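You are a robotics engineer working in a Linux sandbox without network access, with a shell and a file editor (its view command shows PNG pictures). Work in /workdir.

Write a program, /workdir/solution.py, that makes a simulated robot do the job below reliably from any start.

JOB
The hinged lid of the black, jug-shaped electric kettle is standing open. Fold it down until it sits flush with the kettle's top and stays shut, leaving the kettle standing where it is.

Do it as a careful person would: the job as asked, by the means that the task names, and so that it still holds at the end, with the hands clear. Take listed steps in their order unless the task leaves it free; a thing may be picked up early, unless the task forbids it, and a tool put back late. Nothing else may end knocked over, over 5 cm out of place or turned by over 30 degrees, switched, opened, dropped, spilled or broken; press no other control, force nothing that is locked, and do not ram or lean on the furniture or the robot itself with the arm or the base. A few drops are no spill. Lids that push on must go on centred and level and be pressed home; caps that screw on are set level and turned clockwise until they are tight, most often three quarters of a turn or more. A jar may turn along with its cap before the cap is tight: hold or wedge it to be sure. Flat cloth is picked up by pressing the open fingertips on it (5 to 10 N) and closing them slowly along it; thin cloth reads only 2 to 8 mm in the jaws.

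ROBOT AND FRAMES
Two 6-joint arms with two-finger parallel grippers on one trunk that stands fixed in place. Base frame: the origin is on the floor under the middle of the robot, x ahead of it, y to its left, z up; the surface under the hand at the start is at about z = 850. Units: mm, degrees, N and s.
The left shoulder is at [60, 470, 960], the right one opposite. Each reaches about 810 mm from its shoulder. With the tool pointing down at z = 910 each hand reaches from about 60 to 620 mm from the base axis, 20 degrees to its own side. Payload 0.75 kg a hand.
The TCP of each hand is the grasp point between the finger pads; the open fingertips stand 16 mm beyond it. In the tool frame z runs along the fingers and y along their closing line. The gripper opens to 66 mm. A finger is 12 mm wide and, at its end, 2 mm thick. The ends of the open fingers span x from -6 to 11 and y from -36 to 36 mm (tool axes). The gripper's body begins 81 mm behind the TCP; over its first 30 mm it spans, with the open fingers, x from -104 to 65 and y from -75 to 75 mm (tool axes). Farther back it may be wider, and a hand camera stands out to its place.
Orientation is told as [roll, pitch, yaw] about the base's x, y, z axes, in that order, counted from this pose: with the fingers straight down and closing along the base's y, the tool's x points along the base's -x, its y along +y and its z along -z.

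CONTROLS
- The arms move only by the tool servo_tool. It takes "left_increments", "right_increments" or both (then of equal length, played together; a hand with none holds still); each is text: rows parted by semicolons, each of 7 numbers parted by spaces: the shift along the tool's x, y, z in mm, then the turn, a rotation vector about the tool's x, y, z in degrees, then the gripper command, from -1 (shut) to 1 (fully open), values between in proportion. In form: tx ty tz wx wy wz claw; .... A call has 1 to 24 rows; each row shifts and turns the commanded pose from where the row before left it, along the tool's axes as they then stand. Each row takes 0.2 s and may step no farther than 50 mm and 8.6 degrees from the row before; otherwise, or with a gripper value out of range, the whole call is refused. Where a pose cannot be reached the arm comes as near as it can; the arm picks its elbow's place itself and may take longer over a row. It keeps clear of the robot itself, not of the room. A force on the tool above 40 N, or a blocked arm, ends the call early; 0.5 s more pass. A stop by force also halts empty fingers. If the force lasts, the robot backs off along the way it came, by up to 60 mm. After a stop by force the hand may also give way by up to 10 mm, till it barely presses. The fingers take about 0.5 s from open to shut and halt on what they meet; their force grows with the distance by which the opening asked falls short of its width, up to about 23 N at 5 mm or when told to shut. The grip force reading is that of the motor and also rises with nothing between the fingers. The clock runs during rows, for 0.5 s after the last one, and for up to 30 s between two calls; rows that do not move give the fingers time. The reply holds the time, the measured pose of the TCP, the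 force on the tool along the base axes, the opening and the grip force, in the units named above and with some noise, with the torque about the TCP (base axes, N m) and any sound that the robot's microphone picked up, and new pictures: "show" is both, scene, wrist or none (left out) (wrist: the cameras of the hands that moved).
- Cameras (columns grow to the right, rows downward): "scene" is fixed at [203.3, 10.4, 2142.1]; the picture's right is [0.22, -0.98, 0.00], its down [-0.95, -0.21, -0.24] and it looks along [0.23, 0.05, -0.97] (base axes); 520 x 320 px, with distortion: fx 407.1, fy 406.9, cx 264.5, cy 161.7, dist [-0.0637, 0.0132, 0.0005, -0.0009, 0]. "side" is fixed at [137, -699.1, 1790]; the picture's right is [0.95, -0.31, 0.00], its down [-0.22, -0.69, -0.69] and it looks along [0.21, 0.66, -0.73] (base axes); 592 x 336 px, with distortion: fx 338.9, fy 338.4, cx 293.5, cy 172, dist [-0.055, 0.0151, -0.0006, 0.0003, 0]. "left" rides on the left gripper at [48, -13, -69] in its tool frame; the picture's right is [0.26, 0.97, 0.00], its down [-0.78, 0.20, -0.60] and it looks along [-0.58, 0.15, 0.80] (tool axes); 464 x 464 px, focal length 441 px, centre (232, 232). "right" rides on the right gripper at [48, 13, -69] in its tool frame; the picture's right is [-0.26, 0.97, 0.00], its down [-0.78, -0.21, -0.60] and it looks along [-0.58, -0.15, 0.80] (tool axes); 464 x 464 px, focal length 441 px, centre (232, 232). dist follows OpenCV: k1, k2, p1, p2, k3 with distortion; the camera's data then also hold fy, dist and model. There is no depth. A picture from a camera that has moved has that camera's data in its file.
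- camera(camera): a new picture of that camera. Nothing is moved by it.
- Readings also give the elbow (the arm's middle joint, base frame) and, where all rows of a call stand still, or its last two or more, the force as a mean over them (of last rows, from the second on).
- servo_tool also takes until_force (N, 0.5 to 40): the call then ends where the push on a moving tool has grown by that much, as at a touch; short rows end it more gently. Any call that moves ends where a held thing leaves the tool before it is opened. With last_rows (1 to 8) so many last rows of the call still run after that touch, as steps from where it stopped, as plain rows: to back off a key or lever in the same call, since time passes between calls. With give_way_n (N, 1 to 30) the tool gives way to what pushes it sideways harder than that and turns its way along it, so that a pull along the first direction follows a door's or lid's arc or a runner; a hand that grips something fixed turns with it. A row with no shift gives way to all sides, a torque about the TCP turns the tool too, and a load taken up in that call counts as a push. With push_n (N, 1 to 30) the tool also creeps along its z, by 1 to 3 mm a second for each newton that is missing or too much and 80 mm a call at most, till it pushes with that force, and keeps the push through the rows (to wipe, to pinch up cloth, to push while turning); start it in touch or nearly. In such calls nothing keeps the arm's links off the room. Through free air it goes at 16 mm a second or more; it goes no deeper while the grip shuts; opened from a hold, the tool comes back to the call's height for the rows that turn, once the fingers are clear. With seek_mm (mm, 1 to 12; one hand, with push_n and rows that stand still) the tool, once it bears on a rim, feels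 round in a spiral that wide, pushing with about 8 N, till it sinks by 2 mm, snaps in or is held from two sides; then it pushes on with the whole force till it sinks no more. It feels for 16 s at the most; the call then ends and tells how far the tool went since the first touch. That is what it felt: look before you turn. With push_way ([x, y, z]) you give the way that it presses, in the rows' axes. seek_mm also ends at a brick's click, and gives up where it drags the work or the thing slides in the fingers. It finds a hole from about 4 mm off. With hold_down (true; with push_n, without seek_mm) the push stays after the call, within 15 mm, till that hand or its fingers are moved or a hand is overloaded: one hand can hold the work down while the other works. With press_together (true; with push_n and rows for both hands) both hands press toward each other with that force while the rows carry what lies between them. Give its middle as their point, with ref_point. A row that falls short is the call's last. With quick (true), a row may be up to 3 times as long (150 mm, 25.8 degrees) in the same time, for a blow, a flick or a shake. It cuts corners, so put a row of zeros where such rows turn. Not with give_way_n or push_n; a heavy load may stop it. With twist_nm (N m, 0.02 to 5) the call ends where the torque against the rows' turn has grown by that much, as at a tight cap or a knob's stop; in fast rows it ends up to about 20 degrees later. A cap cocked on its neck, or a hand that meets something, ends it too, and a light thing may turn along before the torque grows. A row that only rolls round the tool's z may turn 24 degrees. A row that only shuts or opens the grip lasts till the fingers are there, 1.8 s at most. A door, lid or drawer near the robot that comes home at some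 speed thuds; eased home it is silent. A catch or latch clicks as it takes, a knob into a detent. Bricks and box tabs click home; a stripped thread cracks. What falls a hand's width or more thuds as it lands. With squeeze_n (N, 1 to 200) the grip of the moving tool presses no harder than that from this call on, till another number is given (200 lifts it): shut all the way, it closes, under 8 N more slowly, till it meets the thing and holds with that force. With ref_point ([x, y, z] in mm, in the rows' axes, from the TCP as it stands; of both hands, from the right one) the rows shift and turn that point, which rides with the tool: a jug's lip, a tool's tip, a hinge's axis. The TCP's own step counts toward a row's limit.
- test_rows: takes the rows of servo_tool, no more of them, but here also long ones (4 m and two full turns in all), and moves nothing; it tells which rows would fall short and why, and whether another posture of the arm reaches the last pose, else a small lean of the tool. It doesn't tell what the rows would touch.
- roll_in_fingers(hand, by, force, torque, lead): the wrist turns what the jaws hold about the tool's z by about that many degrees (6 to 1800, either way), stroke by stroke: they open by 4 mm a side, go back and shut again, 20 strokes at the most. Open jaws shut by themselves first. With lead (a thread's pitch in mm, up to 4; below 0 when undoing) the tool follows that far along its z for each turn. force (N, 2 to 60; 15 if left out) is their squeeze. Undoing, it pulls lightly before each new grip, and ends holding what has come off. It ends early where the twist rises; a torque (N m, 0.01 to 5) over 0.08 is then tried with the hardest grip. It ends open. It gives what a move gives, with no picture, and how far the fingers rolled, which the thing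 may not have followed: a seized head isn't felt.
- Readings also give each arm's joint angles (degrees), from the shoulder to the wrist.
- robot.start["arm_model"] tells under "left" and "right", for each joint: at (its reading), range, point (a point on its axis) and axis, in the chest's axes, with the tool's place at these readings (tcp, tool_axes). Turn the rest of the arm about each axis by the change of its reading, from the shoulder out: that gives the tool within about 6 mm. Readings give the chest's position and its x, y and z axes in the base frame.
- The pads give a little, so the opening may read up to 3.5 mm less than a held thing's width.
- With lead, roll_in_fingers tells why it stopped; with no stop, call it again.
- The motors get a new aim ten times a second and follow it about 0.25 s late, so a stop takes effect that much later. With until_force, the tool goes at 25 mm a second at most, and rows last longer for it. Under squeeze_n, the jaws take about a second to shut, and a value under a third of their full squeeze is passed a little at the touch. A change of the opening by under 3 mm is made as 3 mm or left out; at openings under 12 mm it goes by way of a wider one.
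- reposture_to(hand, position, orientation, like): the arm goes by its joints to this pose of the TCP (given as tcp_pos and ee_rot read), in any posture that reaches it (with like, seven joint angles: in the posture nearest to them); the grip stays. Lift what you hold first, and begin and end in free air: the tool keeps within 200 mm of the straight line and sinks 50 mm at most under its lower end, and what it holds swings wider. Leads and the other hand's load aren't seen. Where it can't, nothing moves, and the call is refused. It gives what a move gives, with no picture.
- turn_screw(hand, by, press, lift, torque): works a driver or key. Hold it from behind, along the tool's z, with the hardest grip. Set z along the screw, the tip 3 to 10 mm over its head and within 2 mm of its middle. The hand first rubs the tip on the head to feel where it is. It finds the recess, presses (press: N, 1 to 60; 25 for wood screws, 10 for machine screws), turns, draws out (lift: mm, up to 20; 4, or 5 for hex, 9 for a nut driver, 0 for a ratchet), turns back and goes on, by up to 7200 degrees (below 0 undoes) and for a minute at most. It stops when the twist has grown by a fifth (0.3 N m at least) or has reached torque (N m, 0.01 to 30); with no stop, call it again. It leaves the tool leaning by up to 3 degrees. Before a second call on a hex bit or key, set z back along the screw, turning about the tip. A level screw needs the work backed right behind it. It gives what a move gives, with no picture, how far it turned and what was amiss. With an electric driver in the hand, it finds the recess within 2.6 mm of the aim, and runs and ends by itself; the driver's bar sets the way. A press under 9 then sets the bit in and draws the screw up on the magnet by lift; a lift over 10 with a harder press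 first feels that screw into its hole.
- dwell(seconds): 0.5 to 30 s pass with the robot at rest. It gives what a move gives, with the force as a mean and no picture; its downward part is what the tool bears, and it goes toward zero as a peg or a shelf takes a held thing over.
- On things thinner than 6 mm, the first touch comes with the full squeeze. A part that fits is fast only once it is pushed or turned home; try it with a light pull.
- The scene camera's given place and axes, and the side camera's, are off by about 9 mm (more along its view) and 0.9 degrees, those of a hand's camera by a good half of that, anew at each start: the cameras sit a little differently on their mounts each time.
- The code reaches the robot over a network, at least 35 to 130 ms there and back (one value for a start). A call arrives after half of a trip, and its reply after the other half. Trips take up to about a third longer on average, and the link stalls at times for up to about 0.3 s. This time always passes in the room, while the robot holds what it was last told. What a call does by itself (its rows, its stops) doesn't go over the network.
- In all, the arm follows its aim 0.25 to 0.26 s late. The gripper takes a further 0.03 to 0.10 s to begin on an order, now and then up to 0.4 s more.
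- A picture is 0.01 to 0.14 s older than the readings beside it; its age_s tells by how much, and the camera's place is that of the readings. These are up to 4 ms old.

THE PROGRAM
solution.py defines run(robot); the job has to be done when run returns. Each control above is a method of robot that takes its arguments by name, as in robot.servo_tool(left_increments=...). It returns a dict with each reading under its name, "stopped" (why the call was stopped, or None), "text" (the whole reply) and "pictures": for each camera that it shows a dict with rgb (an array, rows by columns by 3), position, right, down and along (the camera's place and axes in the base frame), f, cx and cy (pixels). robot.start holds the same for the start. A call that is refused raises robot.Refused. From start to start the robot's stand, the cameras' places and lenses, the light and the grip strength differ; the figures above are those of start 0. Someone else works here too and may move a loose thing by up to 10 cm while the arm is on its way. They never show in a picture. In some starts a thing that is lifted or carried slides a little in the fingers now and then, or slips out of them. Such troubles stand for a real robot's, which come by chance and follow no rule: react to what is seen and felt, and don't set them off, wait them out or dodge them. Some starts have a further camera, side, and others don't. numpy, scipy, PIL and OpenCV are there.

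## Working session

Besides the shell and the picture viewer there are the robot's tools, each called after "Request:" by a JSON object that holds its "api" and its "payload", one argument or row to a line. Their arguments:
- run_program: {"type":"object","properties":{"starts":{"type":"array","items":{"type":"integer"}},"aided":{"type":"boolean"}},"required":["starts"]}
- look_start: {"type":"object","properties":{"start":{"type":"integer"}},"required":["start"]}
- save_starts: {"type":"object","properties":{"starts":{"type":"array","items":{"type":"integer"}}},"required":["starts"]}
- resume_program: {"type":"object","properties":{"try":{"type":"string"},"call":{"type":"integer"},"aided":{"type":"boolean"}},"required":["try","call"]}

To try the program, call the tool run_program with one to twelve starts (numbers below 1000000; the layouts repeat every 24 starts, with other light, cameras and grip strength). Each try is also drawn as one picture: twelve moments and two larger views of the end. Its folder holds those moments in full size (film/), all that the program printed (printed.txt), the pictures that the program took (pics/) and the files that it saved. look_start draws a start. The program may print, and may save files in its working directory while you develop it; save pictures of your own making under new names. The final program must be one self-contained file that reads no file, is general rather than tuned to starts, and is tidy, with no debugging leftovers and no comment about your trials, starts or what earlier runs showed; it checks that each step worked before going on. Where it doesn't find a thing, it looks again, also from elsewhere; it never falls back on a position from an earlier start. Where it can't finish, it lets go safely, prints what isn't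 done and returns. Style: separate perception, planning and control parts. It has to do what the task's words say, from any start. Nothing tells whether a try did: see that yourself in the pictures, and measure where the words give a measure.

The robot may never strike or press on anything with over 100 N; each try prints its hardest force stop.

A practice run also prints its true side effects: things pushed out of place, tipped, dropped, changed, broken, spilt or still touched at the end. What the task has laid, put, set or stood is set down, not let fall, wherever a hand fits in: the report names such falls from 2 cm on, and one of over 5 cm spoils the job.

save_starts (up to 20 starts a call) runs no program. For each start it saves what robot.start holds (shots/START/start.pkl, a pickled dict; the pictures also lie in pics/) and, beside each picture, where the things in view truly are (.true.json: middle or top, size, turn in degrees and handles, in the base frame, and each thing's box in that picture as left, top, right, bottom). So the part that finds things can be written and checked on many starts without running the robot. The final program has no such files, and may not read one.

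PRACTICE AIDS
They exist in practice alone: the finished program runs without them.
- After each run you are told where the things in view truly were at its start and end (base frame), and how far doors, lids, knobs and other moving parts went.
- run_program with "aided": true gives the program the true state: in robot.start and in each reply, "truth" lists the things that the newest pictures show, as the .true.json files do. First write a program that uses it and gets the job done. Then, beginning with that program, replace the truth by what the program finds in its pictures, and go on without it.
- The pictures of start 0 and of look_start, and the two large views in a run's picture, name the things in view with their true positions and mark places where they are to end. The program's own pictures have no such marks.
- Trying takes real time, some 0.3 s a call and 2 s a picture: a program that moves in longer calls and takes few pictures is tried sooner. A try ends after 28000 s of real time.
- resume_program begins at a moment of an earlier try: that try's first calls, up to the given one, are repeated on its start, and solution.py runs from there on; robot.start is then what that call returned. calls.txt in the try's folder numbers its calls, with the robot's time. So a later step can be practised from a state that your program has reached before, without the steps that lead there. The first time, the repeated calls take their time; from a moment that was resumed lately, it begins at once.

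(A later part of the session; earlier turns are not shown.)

View /workdir/v/final_lids.png

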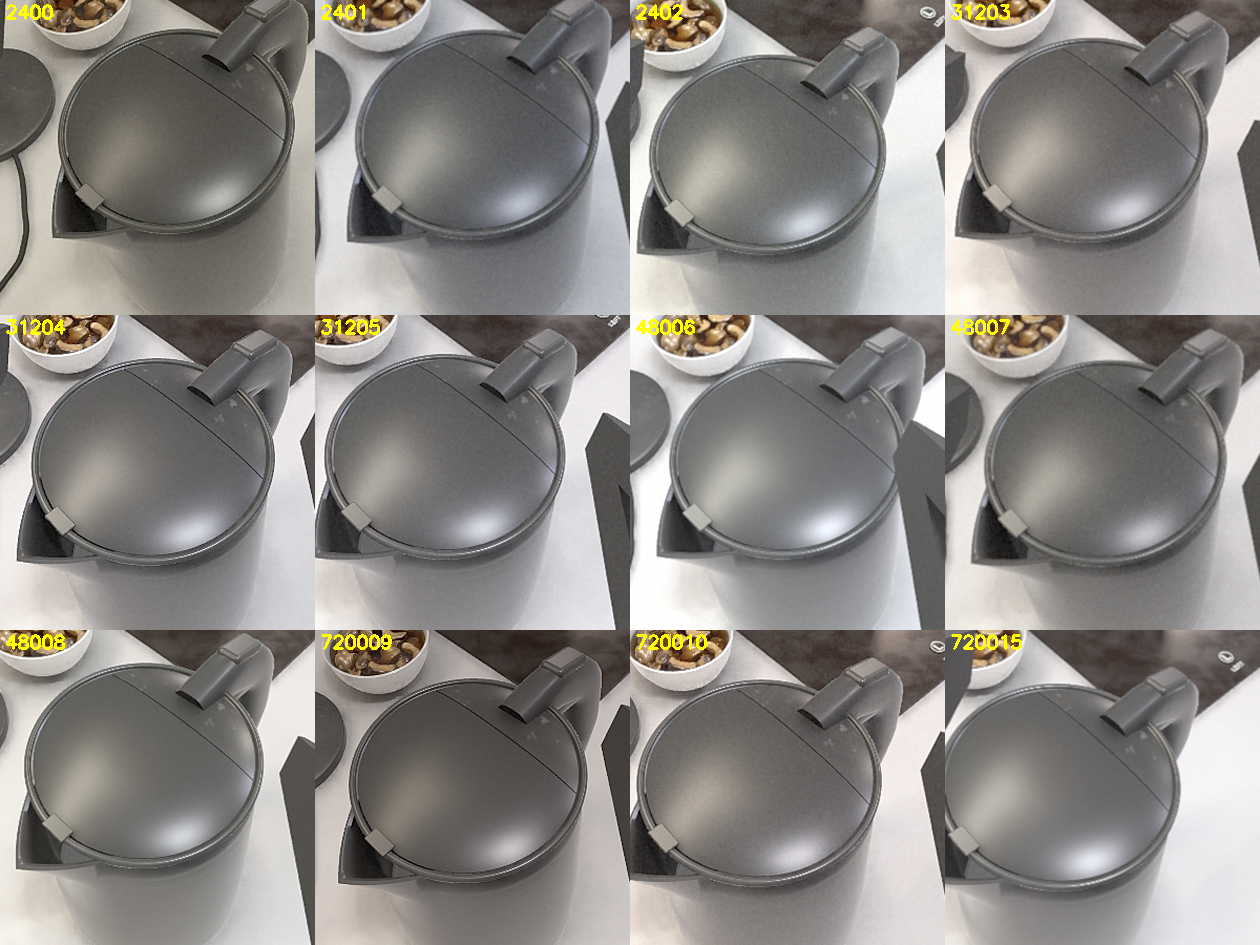

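Request:
{"api": "run_program", "payload": {
  "starts": [5532,86413,123470,240016,333353,404058,515155,626276,737397,848422,959543,999984]
}}

```text
start 5532: the program ran to its end; ended at 75 s after 39 calls; force stops 0; side effects: none; picture: runs/017_start5532/film.png
truly, at the start (base frame, mm): kettle lid middle [520.0, 33.0, 1092.0], turned to 84.8 degrees (shut 0.0, open 85.0); oven glove middle [411.0, 511.0, 864.0], turned -82.0 degrees; kettle cord middle [592.0, 453.0, 860.0]; hob minus key middle [612.0, -435.0, 856.0], slid to -0.0 (shut 0.0, open 2.0); hob power key middle [612.0, -515.0, 856.0], slid to -0.0 (shut 0.0, open 2.0)
truly, at the end (base frame, mm): kettle lid middle [520.0, 58.0, 1053.0], turned to -0.0 degrees (shut 0.0, open 85.0); oven glove middle [411.0, 511.0, 864.0], turned -82.0 degrees; kettle cord middle [592.0, 453.0, 860.0]; hob minus key middle [612.0, -435.0, 856.0], slid to -0.0 (shut 0.0, open 2.0); hob power key middle [612.0, -515.0, 856.0], slid to -0.0 (shut 0.0, open 2.0)
truly, parts that move: kettle lid turns from 0 (shut) to 85 (open) degrees: 84.8 at the start, -0 to 84.8 on the way, -0 at the end; hob minus key slides from 0 (shut) to 2 (open) mm: -0 at the start, -0 to -0 on the way, -0 at the end; hob power key slides from 0 (shut) to 2 (open) mm: -0 at the start, -0 to -0 on the way, -0 at the end; kettle switch turns from 0 (shut) to 12 (open) degrees: 0 at the start, 0 to 0 on the way, 0 at the end; rice cooker lid catch turns from 0 (shut) to 22 (open) degrees: -0 at the start, -0 to -0 on the way, -0 at the end; cook key slides from 0 (shut) to 2 (open) mm: -0 at the start, -0 to -0 on the way, -0 at the end; left ring key slides from 0 (shut) to 2 (open) mm: -0 at the start,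 -0 to -0 on the way, -0 at the end
Done: shutting the kettle's lid.
Done: getting clear.

start 86413: the program ran to its end; ended at 77 s after 42 calls; force stops 0; side effects: none; picture: runs/017_start86413/film.png
truly, at the start (base frame, mm): kettle lid middle [570.0, -17.0, 1092.0], turned to 84.8 degrees (shut 0.0, open 85.0); oven glove middle [461.0, 461.0, 864.0], turned -82.0 degrees; kettle plug middle [590.0, 738.0, 980.0], turned 0.0 degrees
truly, at the end (base frame, mm): kettle lid middle [570.0, 8.0, 1053.0], turned to -0.0 degrees (shut 0.0, open 85.0); oven glove middle [461.0, 461.0, 864.0], turned -82.0 degrees; kettle plug middle [590.0, 738.0, 980.0], turned 0.0 degrees
truly, parts that move: kettle lid turns from 0 (shut) to 85 (open) degrees: 84.8 at the start, -0 to 84.8 on the way, -0 at the end; kettle switch turns from 0 (shut) to 12 (open) degrees: 0 at the start, 0 to 0 on the way, 0 at the end; rice cooker lid catch turns from 0 (shut) to 22 (open) degrees: -0 at the start, -0 to -0 on the way, -0 at the end; cook key slides from 0 (shut) to 2 (open) mm: -0 at the start, -0 to -0 on the way, -0 at the end; left ring key slides from 0 (shut) to 2 (open) mm: -0 at the start, -0 to -0 on the way, -0 at the end
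Done: shutting the kettle's lid.
Done: getting clear.

start 123470: the program ran to its end; ended at 78 s after 40 calls; force stops 0; side effects: none; picture: runs/017_start123470/film.png
truly, at the start (base frame, mm): kettle lid middle [520.0, -17.0, 1092.0], turned to 84.8 degrees (shut 0.0, open 85.0); oven glove middle [411.0, 461.0, 864.0], turned -82.0 degrees; kettle cord middle [592.0, 403.0, 860.0]; hob minus key middle [612.0, -485.0, 856.0], slid to -0.0 (shut 0.0, open 2.0); hob power key middle [612.0, -565.0, 856.0], slid to -0.0 (shut 0.0, open 2.0); left ring key middle [612.0, -360.0, 856.0], slid to -0.0 (shut 0.0, open 2.0)
truly, at the end (base frame, mm): kettle lid middle [520.0, 8.0, 1053.0], turned to -0.0 degrees (shut 0.0, open 85.0); oven glove middle [411.0, 461.0, 864.0], turned -82.0 degrees; kettle cord middle [592.0, 403.0, 860.0]; hob minus key middle [612.0, -485.0, 856.0], slid to -0.0 (shut 0.0, open 2.0); hob power key middle [612.0, -565.0, 856.0], slid to -0.0 (shut 0.0, open 2.0); left ring key middle [612.0, -360.0, 856.0], slid to -0.0 (shut 0.0, open 2.0)
truly, parts that move: kettle lid turns from 0 (shut) to 85 (open) degrees: 84.8 at the start, -0 to 84.8 on the way, -0 at the end; hob minus key slides from 0 (shut) to 2 (open) mm: -0 at the start, -0 to -0 on the way, -0 at the end; hob power key slides from 0 (shut) to 2 (open) mm: -0 at the start, -0 to -0 on the way, -0 at the end; left ring key slides from 0 (shut) to 2 (open) mm: -0 at the start, -0 to -0 on the way, -0 at the end; kettle switch turns from 0 (shut) to 12 (open) degrees: 0 at the start, 0 to 0 on the way, 0 at the end; rice cooker lid catch turns from 0 (shut) to 22 (open) degrees: -0 at the start, -0 to -0 on the way, -0 at the end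; cook key slides from 0 (shut) to 2 (open) mm: -0 at the start, -0 to -0 on the way, -0 at the end
Done: shutting the kettle's lid.
Done: getting clear.

start 240016: the program ran to its end; ended at 79 s after 40 calls; force stops 0; side effects: none; picture: runs/017_start240016/film.png
truly, at the start (base frame, mm): kettle lid middle [520.0, -17.0, 1092.0], turned to 84.8 degrees (shut 0.0, open 85.0); oven glove middle [411.0, 461.0, 864.0], turned -82.0 degrees; kettle plug middle [540.0, 738.0, 980.0], turned 0.0 degrees; kettle cord middle [592.0, 403.0, 860.0]; hob minus key middle [612.0, -485.0, 856.0], slid to -0.0 (shut 0.0, open 2.0); hob power key middle [612.0, -565.0, 856.0], slid to -0.0 (shut 0.0, open 2.0); left ring key middle [612.0, -360.0, 856.0], slid to -0.0 (shut 0.0, open 2.0)
truly, at the end (base frame, mm): kettle lid middle [520.0, 8.0, 1053.0], turned to -0.0 degrees (shut 0.0, open 85.0); oven glove middle [411.0, 461.0, 864.0], turned -82.0 degrees; kettle plug middle [540.0, 738.0, 980.0], turned 0.0 degrees; kettle cord middle [592.0, 403.0, 860.0]; hob minus key middle [612.0, -485.0, 856.0], slid to -0.0 (shut 0.0, open 2.0); hob power key middle [612.0, -565.0, 856.0], slid to -0.0 (shut 0.0, open 2.0); left ring key middle [612.0, -360.0, 856.0], slid to -0.0 (shut 0.0, open 2.0)
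truly, parts that move: kettle lid turns from 0 (shut) to 85 (open) degrees: 84.8 at the start, -0 to 84.8 on the way, -0 at the end; hob minus key slides from 0 (shut) to 2 (open) mm: -0 at the start, -0 to -0 on the way, -0 at the end; hob power key slides from 0 (shut) to 2 (open) mm: -0 at the start, -0 to -0 on the way, -0 at the end; left ring key slides from 0 (shut) to 2 (open) mm: -0 at the start, -0 to -0 on the way, -0 at the end; kettle switch turns from 0 (shut) to 12 (open) degrees: 0 at the start, 0 to 0 on the way, 0 at the end; cook key slides from 0 (shut) to 2 (open) mm: -0 at the start, -0 to -0 on the way, -0 at the end
Done: shutting the kettle's lid.
Done: getting clear.

start 333353: the program ran to its end; ended at 76 s after 38 calls; force stops 0; side effects: none; picture: runs/017_start333353/film.png
truly, at the start (base frame, mm): kettle lid middle [520.0, -17.0, 1092.0], turned to 84.8 degrees (shut 0.0, open 85.0); oven glove middle [411.0, 461.0, 864.0], turned -82.0 degrees; kettle plug middle [540.0, 738.0, 980.0], turned 0.0 degrees; kettle cord middle [592.0, 403.0, 860.0]; hob minus key middle [612.0, -485.0, 856.0], slid to -0.0 (shut 0.0, open 2.0); hob power key middle [612.0, -565.0, 856.0], slid to -0.0 (shut 0.0, open 2.0); left ring key middle [612.0, -360.0, 856.0], slid to -0.0 (shut 0.0, open 2.0)
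truly, at the end (base frame, mm): kettle lid middle [520.0, 8.0, 1053.0], turned to -0.0 degrees (shut 0.0, open 85.0); oven glove middle [411.0, 461.0, 864.0], turned -82.0 degrees; kettle plug middle [540.0, 738.0, 980.0], turned 0.0 degrees; kettle cord middle [592.0, 403.0, 860.0]; hob minus key middle [612.0, -485.0, 856.0], slid to -0.0 (shut 0.0, open 2.0); hob power key middle [612.0, -565.0, 856.0], slid to -0.0 (shut 0.0, open 2.0); left ring key middle [612.0, -360.0, 856.0], slid to -0.0 (shut 0.0, open 2.0)
truly, parts that move: kettle lid turns from 0 (shut) to 85 (open) degrees: 84.8 at the start, -0 to 84.8 on the way, -0 at the end; hob minus key slides from 0 (shut) to 2 (open) mm: -0 at the start, -0 to -0 on the way, -0 at the end; hob power key slides from 0 (shut) to 2 (open) mm: -0 at the start, -0 to -0 on the way, -0 at the end; left ring key slides from 0 (shut) to 2 (open) mm: -0 at the start, -0 to -0 on the way, -0 at the end; kettle switch turns from 0 (shut) to 12 (open) degrees: 0 at the start, 0 to 0 on the way, 0 at the end; rice cooker lid catch turns from 0 (shut) to 22 (open) degrees: -0 at the start, -0 to -0 on the way, -0 at the end
Done: shutting the kettle's lid.
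Done: getting clear.

start 404058: the program ran to its end; ended at 79 s after 41 calls; force stops 0; side effects: none; picture: runs/017_start404058/film.png
truly, at the start (base frame, mm): kettle lid middle [520.0, -17.0, 1092.0], turned to 84.8 degrees (shut 0.0, open 85.0); oven glove middle [411.0, 461.0, 864.0], turned -82.0 degrees; kettle plug middle [540.0, 738.0, 980.0], turned 0.0 degrees; kettle cord middle [592.0, 403.0, 860.0]; hob minus key middle [612.0, -485.0, 856.0], slid to -0.0 (shut 0.0, open 2.0); hob power key middle [612.0, -565.0, 856.0], slid to -0.0 (shut 0.0, open 2.0); left ring key middle [612.0, -360.0, 856.0], slid to -0.0 (shut 0.0, open 2.0)
truly, at the end (base frame, mm): kettle lid middle [520.0, 8.0, 1053.0], turned to -0.0 degrees (shut 0.0, open 85.0); oven glove middle [411.0, 461.0, 864.0], turned -82.0 degrees; kettle plug middle [540.0, 738.0, 980.0], turned 0.0 degrees; kettle cord middle [592.0, 403.0, 860.0]; hob minus key middle [612.0, -485.0, 856.0], slid to -0.0 (shut 0.0, open 2.0); hob power key middle [612.0, -565.0, 856.0], slid to -0.0 (shut 0.0, open 2.0); left ring key middle [612.0, -360.0, 856.0], slid to -0.0 (shut 0.0, open 2.0)
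truly, parts that move: kettle lid turns from 0 (shut) to 85 (open) degrees: 84.8 at the start, -0 to 84.8 on the way, -0 at the end; hob minus key slides from 0 (shut) to 2 (open) mm: -0 at the start, -0 to -0 on the way, -0 at the end; hob power key slides from 0 (shut) to 2 (open) mm: -0 at the start, -0 to -0 on the way, -0 at the end; left ring key slides from 0 (shut) to 2 (open) mm: -0 at the start, -0 to -0 on the way, -0 at the end; kettle switch turns from 0 (shut) to 12 (open) degrees: 0 at the start, 0 to 0 on the way, 0 at the end; rice cooker lid catch turns from 0 (shut) to 22 (open) degrees: -0 at the start, -0 to -0 on the way, -0 at the end
Done: shutting the kettle's lid.
Done: getting clear.

start 515155: the program ran to its end; ended at 79 s after 42 calls; force stops 0; side effects: none; picture: runs/017_start515155/film.png
truly, at the start (base frame, mm): kettle lid middle [520.0, -17.0, 1092.0], turned to 84.8 degrees (shut 0.0, open 85.0); oven glove middle [411.0, 461.0, 864.0], turned -82.0 degrees; kettle plug middle [540.0, 738.0, 980.0], turned 0.0 degrees; kettle cord middle [592.0, 403.0, 860.0]; hob minus key middle [612.0, -485.0, 856.0], slid to -0.0 (shut 0.0, open 2.0); hob power key middle [612.0, -565.0, 856.0], slid to -0.0 (shut 0.0, open 2.0); left ring key middle [612.0, -360.0, 856.0], slid to -0.0 (shut 0.0, open 2.0)
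truly, at the end (base frame, mm): kettle lid middle [520.0, 8.0, 1053.0], turned to -0.0 degrees (shut 0.0, open 85.0); oven glove middle [411.0, 461.0, 864.0], turned -82.0 degrees; kettle plug middle [540.0, 738.0, 980.0], turned 0.0 degrees; kettle cord middle [592.0, 403.0, 860.0]; hob minus key middle [612.0, -485.0, 856.0], slid to -0.0 (shut 0.0, open 2.0); hob power key middle [612.0, -565.0, 856.0], slid to -0.0 (shut 0.0, open 2.0); left ring key middle [612.0, -360.0, 856.0], slid to -0.0 (shut 0.0, open 2.0)
truly, parts that move: kettle lid turns from 0 (shut) to 85 (open) degrees: 84.8 at the start, -0 to 84.8 on the way, -0 at the end; hob minus key slides from 0 (shut) to 2 (open) mm: -0 at the start, -0 to -0 on the way, -0 at the end; hob power key slides from 0 (shut) to 2 (open) mm: -0 at the start, -0 to -0 on the way, -0 at the end; left ring key slides from 0 (shut) to 2 (open) mm: -0 at the start, -0 to -0 on the way, -0 at the end; kettle switch turns from 0 (shut) to 12 (open) degrees: 0 at the start, 0 to 0 on the way, 0 at the end; rice cooker lid catch turns from 0 (shut) to 22 (open) degrees: -0 at the start, -0 to -0 on the way, -0 at the end
Done: shutting the kettle's lid.
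Done: getting clear.

start 626276: the program ran to its end; ended at 75 s after 38 calls; force stops 0; side effects: none; picture: runs/017_start626276/film.png
truly, at the start (base frame, mm): kettle lid middle [520.0, -17.0, 1092.0], turned to 84.8 degrees (shut 0.0, open 85.0); oven glove middle [411.0, 461.0, 864.0], turned -82.0 degrees; kettle plug middle [540.0, 738.0, 980.0], turned 0.0 degrees; kettle cord middle [592.0, 403.0, 860.0]; hob minus key middle [612.0, -485.0, 856.0], slid to -0.0 (shut 0.0, open 2.0); hob power key middle [612.0, -565.0, 856.0], slid to -0.0 (shut 0.0, open 2.0); left ring key middle [612.0, -360.0, 856.0], slid to -0.0 (shut 0.0, open 2.0)
truly, at the end (base frame, mm): kettle lid middle [520.0, 8.0, 1053.0], turned to -0.0 degrees (shut 0.0, open 85.0); oven glove middle [411.0, 461.0, 864.0], turned -82.0 degrees; kettle plug middle [540.0, 738.0, 980.0], turned 0.0 degrees; kettle cord middle [592.0, 403.0, 860.0]; hob minus key middle [612.0, -485.0, 856.0], slid to -0.0 (shut 0.0, open 2.0); hob power key middle [612.0, -565.0, 856.0], slid to -0.0 (shut 0.0, open 2.0); left ring key middle [612.0, -360.0, 856.0], slid to -0.0 (shut 0.0, open 2.0)
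truly, parts that move: kettle lid turns from 0 (shut) to 85 (open) degrees: 84.8 at the start, -0 to 84.8 on the way, -0 at the end; hob minus key slides from 0 (shut) to 2 (open) mm: -0 at the start, -0 to -0 on the way, -0 at the end; hob power key slides from 0 (shut) to 2 (open) mm: -0 at the start, -0 to -0 on the way, -0 at the end; left ring key slides from 0 (shut) to 2 (open) mm: -0 at the start, -0 to -0 on the way, -0 at the end; kettle switch turns from 0 (shut) to 12 (open) degrees: 0 at the start, 0 to 0 on the way, 0 at the end; rice cooker lid catch turns from 0 (shut) to 22 (open) degrees: -0 at the start, -0 to -0 on the way, -0 at the end; cook key slides from 0 (shut) to 2 (open) mm: -0 at the start, -0 to -0 on the way, -0 at the end
Done: shutting the kettle's lid.
Done: getting clear.

start 737397: the program ran to its end; ended at 80 s after 41 calls; force stops 0; side effects: none; picture: runs/017_start737397/film.png
truly, at the start (base frame, mm): kettle lid middle [520.0, -17.0, 1092.0], turned to 84.8 degrees (shut 0.0, open 85.0); oven glove middle [411.0, 461.0, 864.0], turned -82.0 degrees; kettle plug middle [540.0, 738.0, 980.0], turned 0.0 degrees; kettle cord middle [592.0, 403.0, 860.0]; hob minus key middle [612.0, -485.0, 856.0], slid to -0.0 (shut 0.0, open 2.0); hob power key middle [612.0, -565.0, 856.0], slid to -0.0 (shut 0.0, open 2.0); left ring key middle [612.0, -360.0, 856.0], slid to -0.0 (shut 0.0, open 2.0)
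truly, at the end (base frame, mm): kettle lid middle [520.0, 8.0, 1053.0], turned to -0.0 degrees (shut 0.0, open 85.0); oven glove middle [411.0, 461.0, 864.0], turned -82.0 degrees; kettle plug middle [540.0, 738.0, 980.0], turned 0.0 degrees; kettle cord middle [592.0, 403.0, 860.0]; hob minus key middle [612.0, -485.0, 856.0], slid to -0.0 (shut 0.0, open 2.0); hob power key middle [612.0, -565.0, 856.0], slid to -0.0 (shut 0.0, open 2.0); left ring key middle [612.0, -360.0, 856.0], slid to -0.0 (shut 0.0, open 2.0)
truly, parts that move: kettle lid turns from 0 (shut) to 85 (open) degrees: 84.8 at the start, -0 to 84.8 on the way, -0 at the end; hob minus key slides from 0 (shut) to 2 (open) mm: -0 at the start, -0 to -0 on the way, -0 at the end; hob power key slides from 0 (shut) to 2 (open) mm: -0 at the start, -0 to -0 on the way, -0 at the end; left ring key slides from 0 (shut) to 2 (open) mm: -0 at the start, -0 to -0 on the way, -0 at the end; kettle switch turns from 0 (shut) to 12 (open) degrees: 0 at the start, 0 to 0 on the way, 0 at the end; rice cooker lid catch turns from 0 (shut) to 22 (open) degrees: -0 at the start, -0 to -0 on the way, -0 at the end; cook key slides from 0 (shut) to 2 (open) mm: -0 at the start, -0 to -0 on the way, -0 at the end
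Done: shutting the kettle's lid.
Done: getting clear.

start 848422: the program ran to its end; ended at 75 s after 38 calls; force stops 0; side effects: none; picture: runs/017_start848422/film.png
truly, at the start (base frame, mm): kettle lid middle [520.0, -17.0, 1092.0], turned to 84.8 degrees (shut 0.0, open 85.0); oven glove middle [411.0, 461.0, 864.0], turned -82.0 degrees; kettle plug middle [540.0, 738.0, 980.0], turned 0.0 degrees; kettle cord middle [592.0, 403.0, 860.0]; hob minus key middle [612.0, -485.0, 856.0], slid to -0.0 (shut 0.0, open 2.0); hob power key middle [612.0, -565.0, 856.0], slid to -0.0 (shut 0.0, open 2.0); left ring key middle [612.0, -360.0, 856.0], slid to -0.0 (shut 0.0, open 2.0)
truly, at the end (base frame, mm): kettle lid middle [520.0, 8.0, 1053.0], turned to -0.0 degrees (shut 0.0, open 85.0); oven glove middle [411.0, 461.0, 864.0], turned -82.0 degrees; kettle plug middle [540.0, 738.0, 980.0], turned 0.0 degrees; kettle cord middle [592.0, 403.0, 860.0]; hob minus key middle [612.0, -485.0, 856.0], slid to -0.0 (shut 0.0, open 2.0); hob power key middle [612.0, -565.0, 856.0], slid to -0.0 (shut 0.0, open 2.0)
truly, parts that move: kettle lid turns from 0 (shut) to 85 (open) degrees: 84.8 at the start, -0 to 84.8 on the way, -0 at the end; hob minus key slides from 0 (shut) to 2 (open) mm: -0 at the start, -0 to -0 on the way, -0 at the end; hob power key slides from 0 (shut) to 2 (open) mm: -0 at the start, -0 to -0 on the way, -0 at the end; left ring key slides from 0 (shut) to 2 (open) mm: -0 at the start, -0 to -0 on the way, -0 at the end; kettle switch turns from 0 (shut) to 12 (open) degrees: 0 at the start, 0 to 0 on the way, 0 at the end; rice cooker lid catch turns from 0 (shut) to 22 (open) degrees: -0 at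 the start, -0 to -0 on the way, -0 at the end
Done: shutting the kettle's lid.
Done: getting clear.

start 959543: the program ran to its end; ended at 80 s after 42 calls; force stops 0; side effects: none; picture: runs/017_start959543/film.png
truly, at the start (base frame, mm): kettle lid middle [520.0, -17.0, 1092.0], turned to 84.8 degrees (shut 0.0, open 85.0); oven glove middle [411.0, 461.0, 864.0], turned -82.0 degrees; kettle plug middle [540.0, 738.0, 980.0], turned 0.0 degrees; kettle cord middle [592.0, 403.0, 860.0]; hob minus key middle [612.0, -485.0, 856.0], slid to -0.0 (shut 0.0, open 2.0); hob power key middle [612.0, -565.0, 856.0], slid to -0.0 (shut 0.0, open 2.0); left ring key middle [612.0, -360.0, 856.0], slid to -0.0 (shut 0.0, open 2.0)
truly, at the end (base frame, mm): kettle lid middle [520.0, 8.0, 1053.0], turned to -0.0 degrees (shut 0.0, open 85.0); oven glove middle [411.0, 461.0, 864.0], turned -82.0 degrees; kettle plug middle [540.0, 738.0, 980.0], turned 0.0 degrees; kettle cord middle [592.0, 403.0, 860.0]; hob minus key middle [612.0, -485.0, 856.0], slid to -0.0 (shut 0.0, open 2.0); hob power key middle [612.0, -565.0, 856.0], slid to -0.0 (shut 0.0, open 2.0); left ring key middle [612.0, -360.0, 856.0], slid to -0.0 (shut 0.0, open 2.0)
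truly, parts that move: kettle lid turns from 0 (shut) to 85 (open) degrees: 84.8 at the start, -0 to 84.8 on the way, -0 at the end; hob minus key slides from 0 (shut) to 2 (open) mm: -0 at the start, -0 to -0 on the way, -0 at the end; hob power key slides from 0 (shut) to 2 (open) mm: -0 at the start, -0 to -0 on the way, -0 at the end; left ring key slides from 0 (shut) to 2 (open) mm: -0 at the start, -0 to -0 on the way, -0 at the end; kettle switch turns from 0 (shut) to 12 (open) degrees: 0 at the start, 0 to 0 on the way, 0 at the end; rice cooker lid catch turns from 0 (shut) to 22 (open) degrees: -0 at the start, -0 to -0 on the way, -0 at the end; cook key slides from 0 (shut) to 2 (open) mm: -0 at the start, -0 to -0 on the way, -0 at the end
Done: shutting the kettle's lid.
Done: getting clear.

start 999984: the program ran to its end; ended at 78 s after 42 calls; force stops 0; side effects: none; picture: runs/017_start999984/film.png
truly, at the start (base frame, mm): kettle lid middle [520.0, 33.0, 1092.0], turned to 84.8 degrees (shut 0.0, open 85.0); oven glove middle [411.0, 511.0, 864.0], turned -82.0 degrees; kettle cord middle [592.0, 453.0, 860.0]; kettle plug middle [540.0, 788.0, 980.0], turned 0.0 degrees; hob power key middle [612.0, -515.0, 856.0], slid to -0.0 (shut 0.0, open 2.0); hob minus key middle [612.0, -435.0, 856.0], slid to -0.0 (shut 0.0, open 2.0)
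truly, at the end (base frame, mm): kettle lid middle [521.0, 58.0, 1053.0], turned to -0.0 degrees (shut 0.0, open 85.0); oven glove middle [411.0, 511.0, 864.0], turned -82.0 degrees; kettle cord middle [592.0, 453.0, 860.0]; kettle plug middle [540.0, 788.0, 980.0], turned 0.0 degrees; hob power key middle [612.0, -515.0, 856.0], slid to -0.0 (shut 0.0, open 2.0); hob minus key middle [612.0, -435.0, 856.0], slid to -0.0 (shut 0.0, open 2.0); hob plus key middle [612.0, -595.0, 856.0], slid to -0.0 (shut 0.0, open 2.0)
truly, parts that move: kettle lid turns from 0 (shut) to 85 (open) degrees: 84.8 at the start, -0 to 84.8 on the way, -0 at the end; hob power key slides from 0 (shut) to 2 (open) mm: -0 at the start, -0 to -0 on the way, -0 at the end; hob minus key slides from 0 (shut) to 2 (open) mm: -0 at the start, -0 to -0 on the way, -0 at the end; kettle switch turns from 0 (shut) to 12 (open) degrees: 0 at the start, 0 to 0 on the way, 0 at the end; rice cooker lid catch turns from 0 (shut) to 22 (open) degrees: -0 at the start, -0 to -0 on the way, -0 at the end; left ring key slides from 0 (shut) to 2 (open) mm: -0 at the start, -0 to -0 on the way, -0 at the end; hob plus key slides from 0 (shut) to 2 (open) mm: -0 at the start, -0 to -0 on the way, -0 at the end
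Done: shutting the kettle's lid.
Done: getting clear.
```

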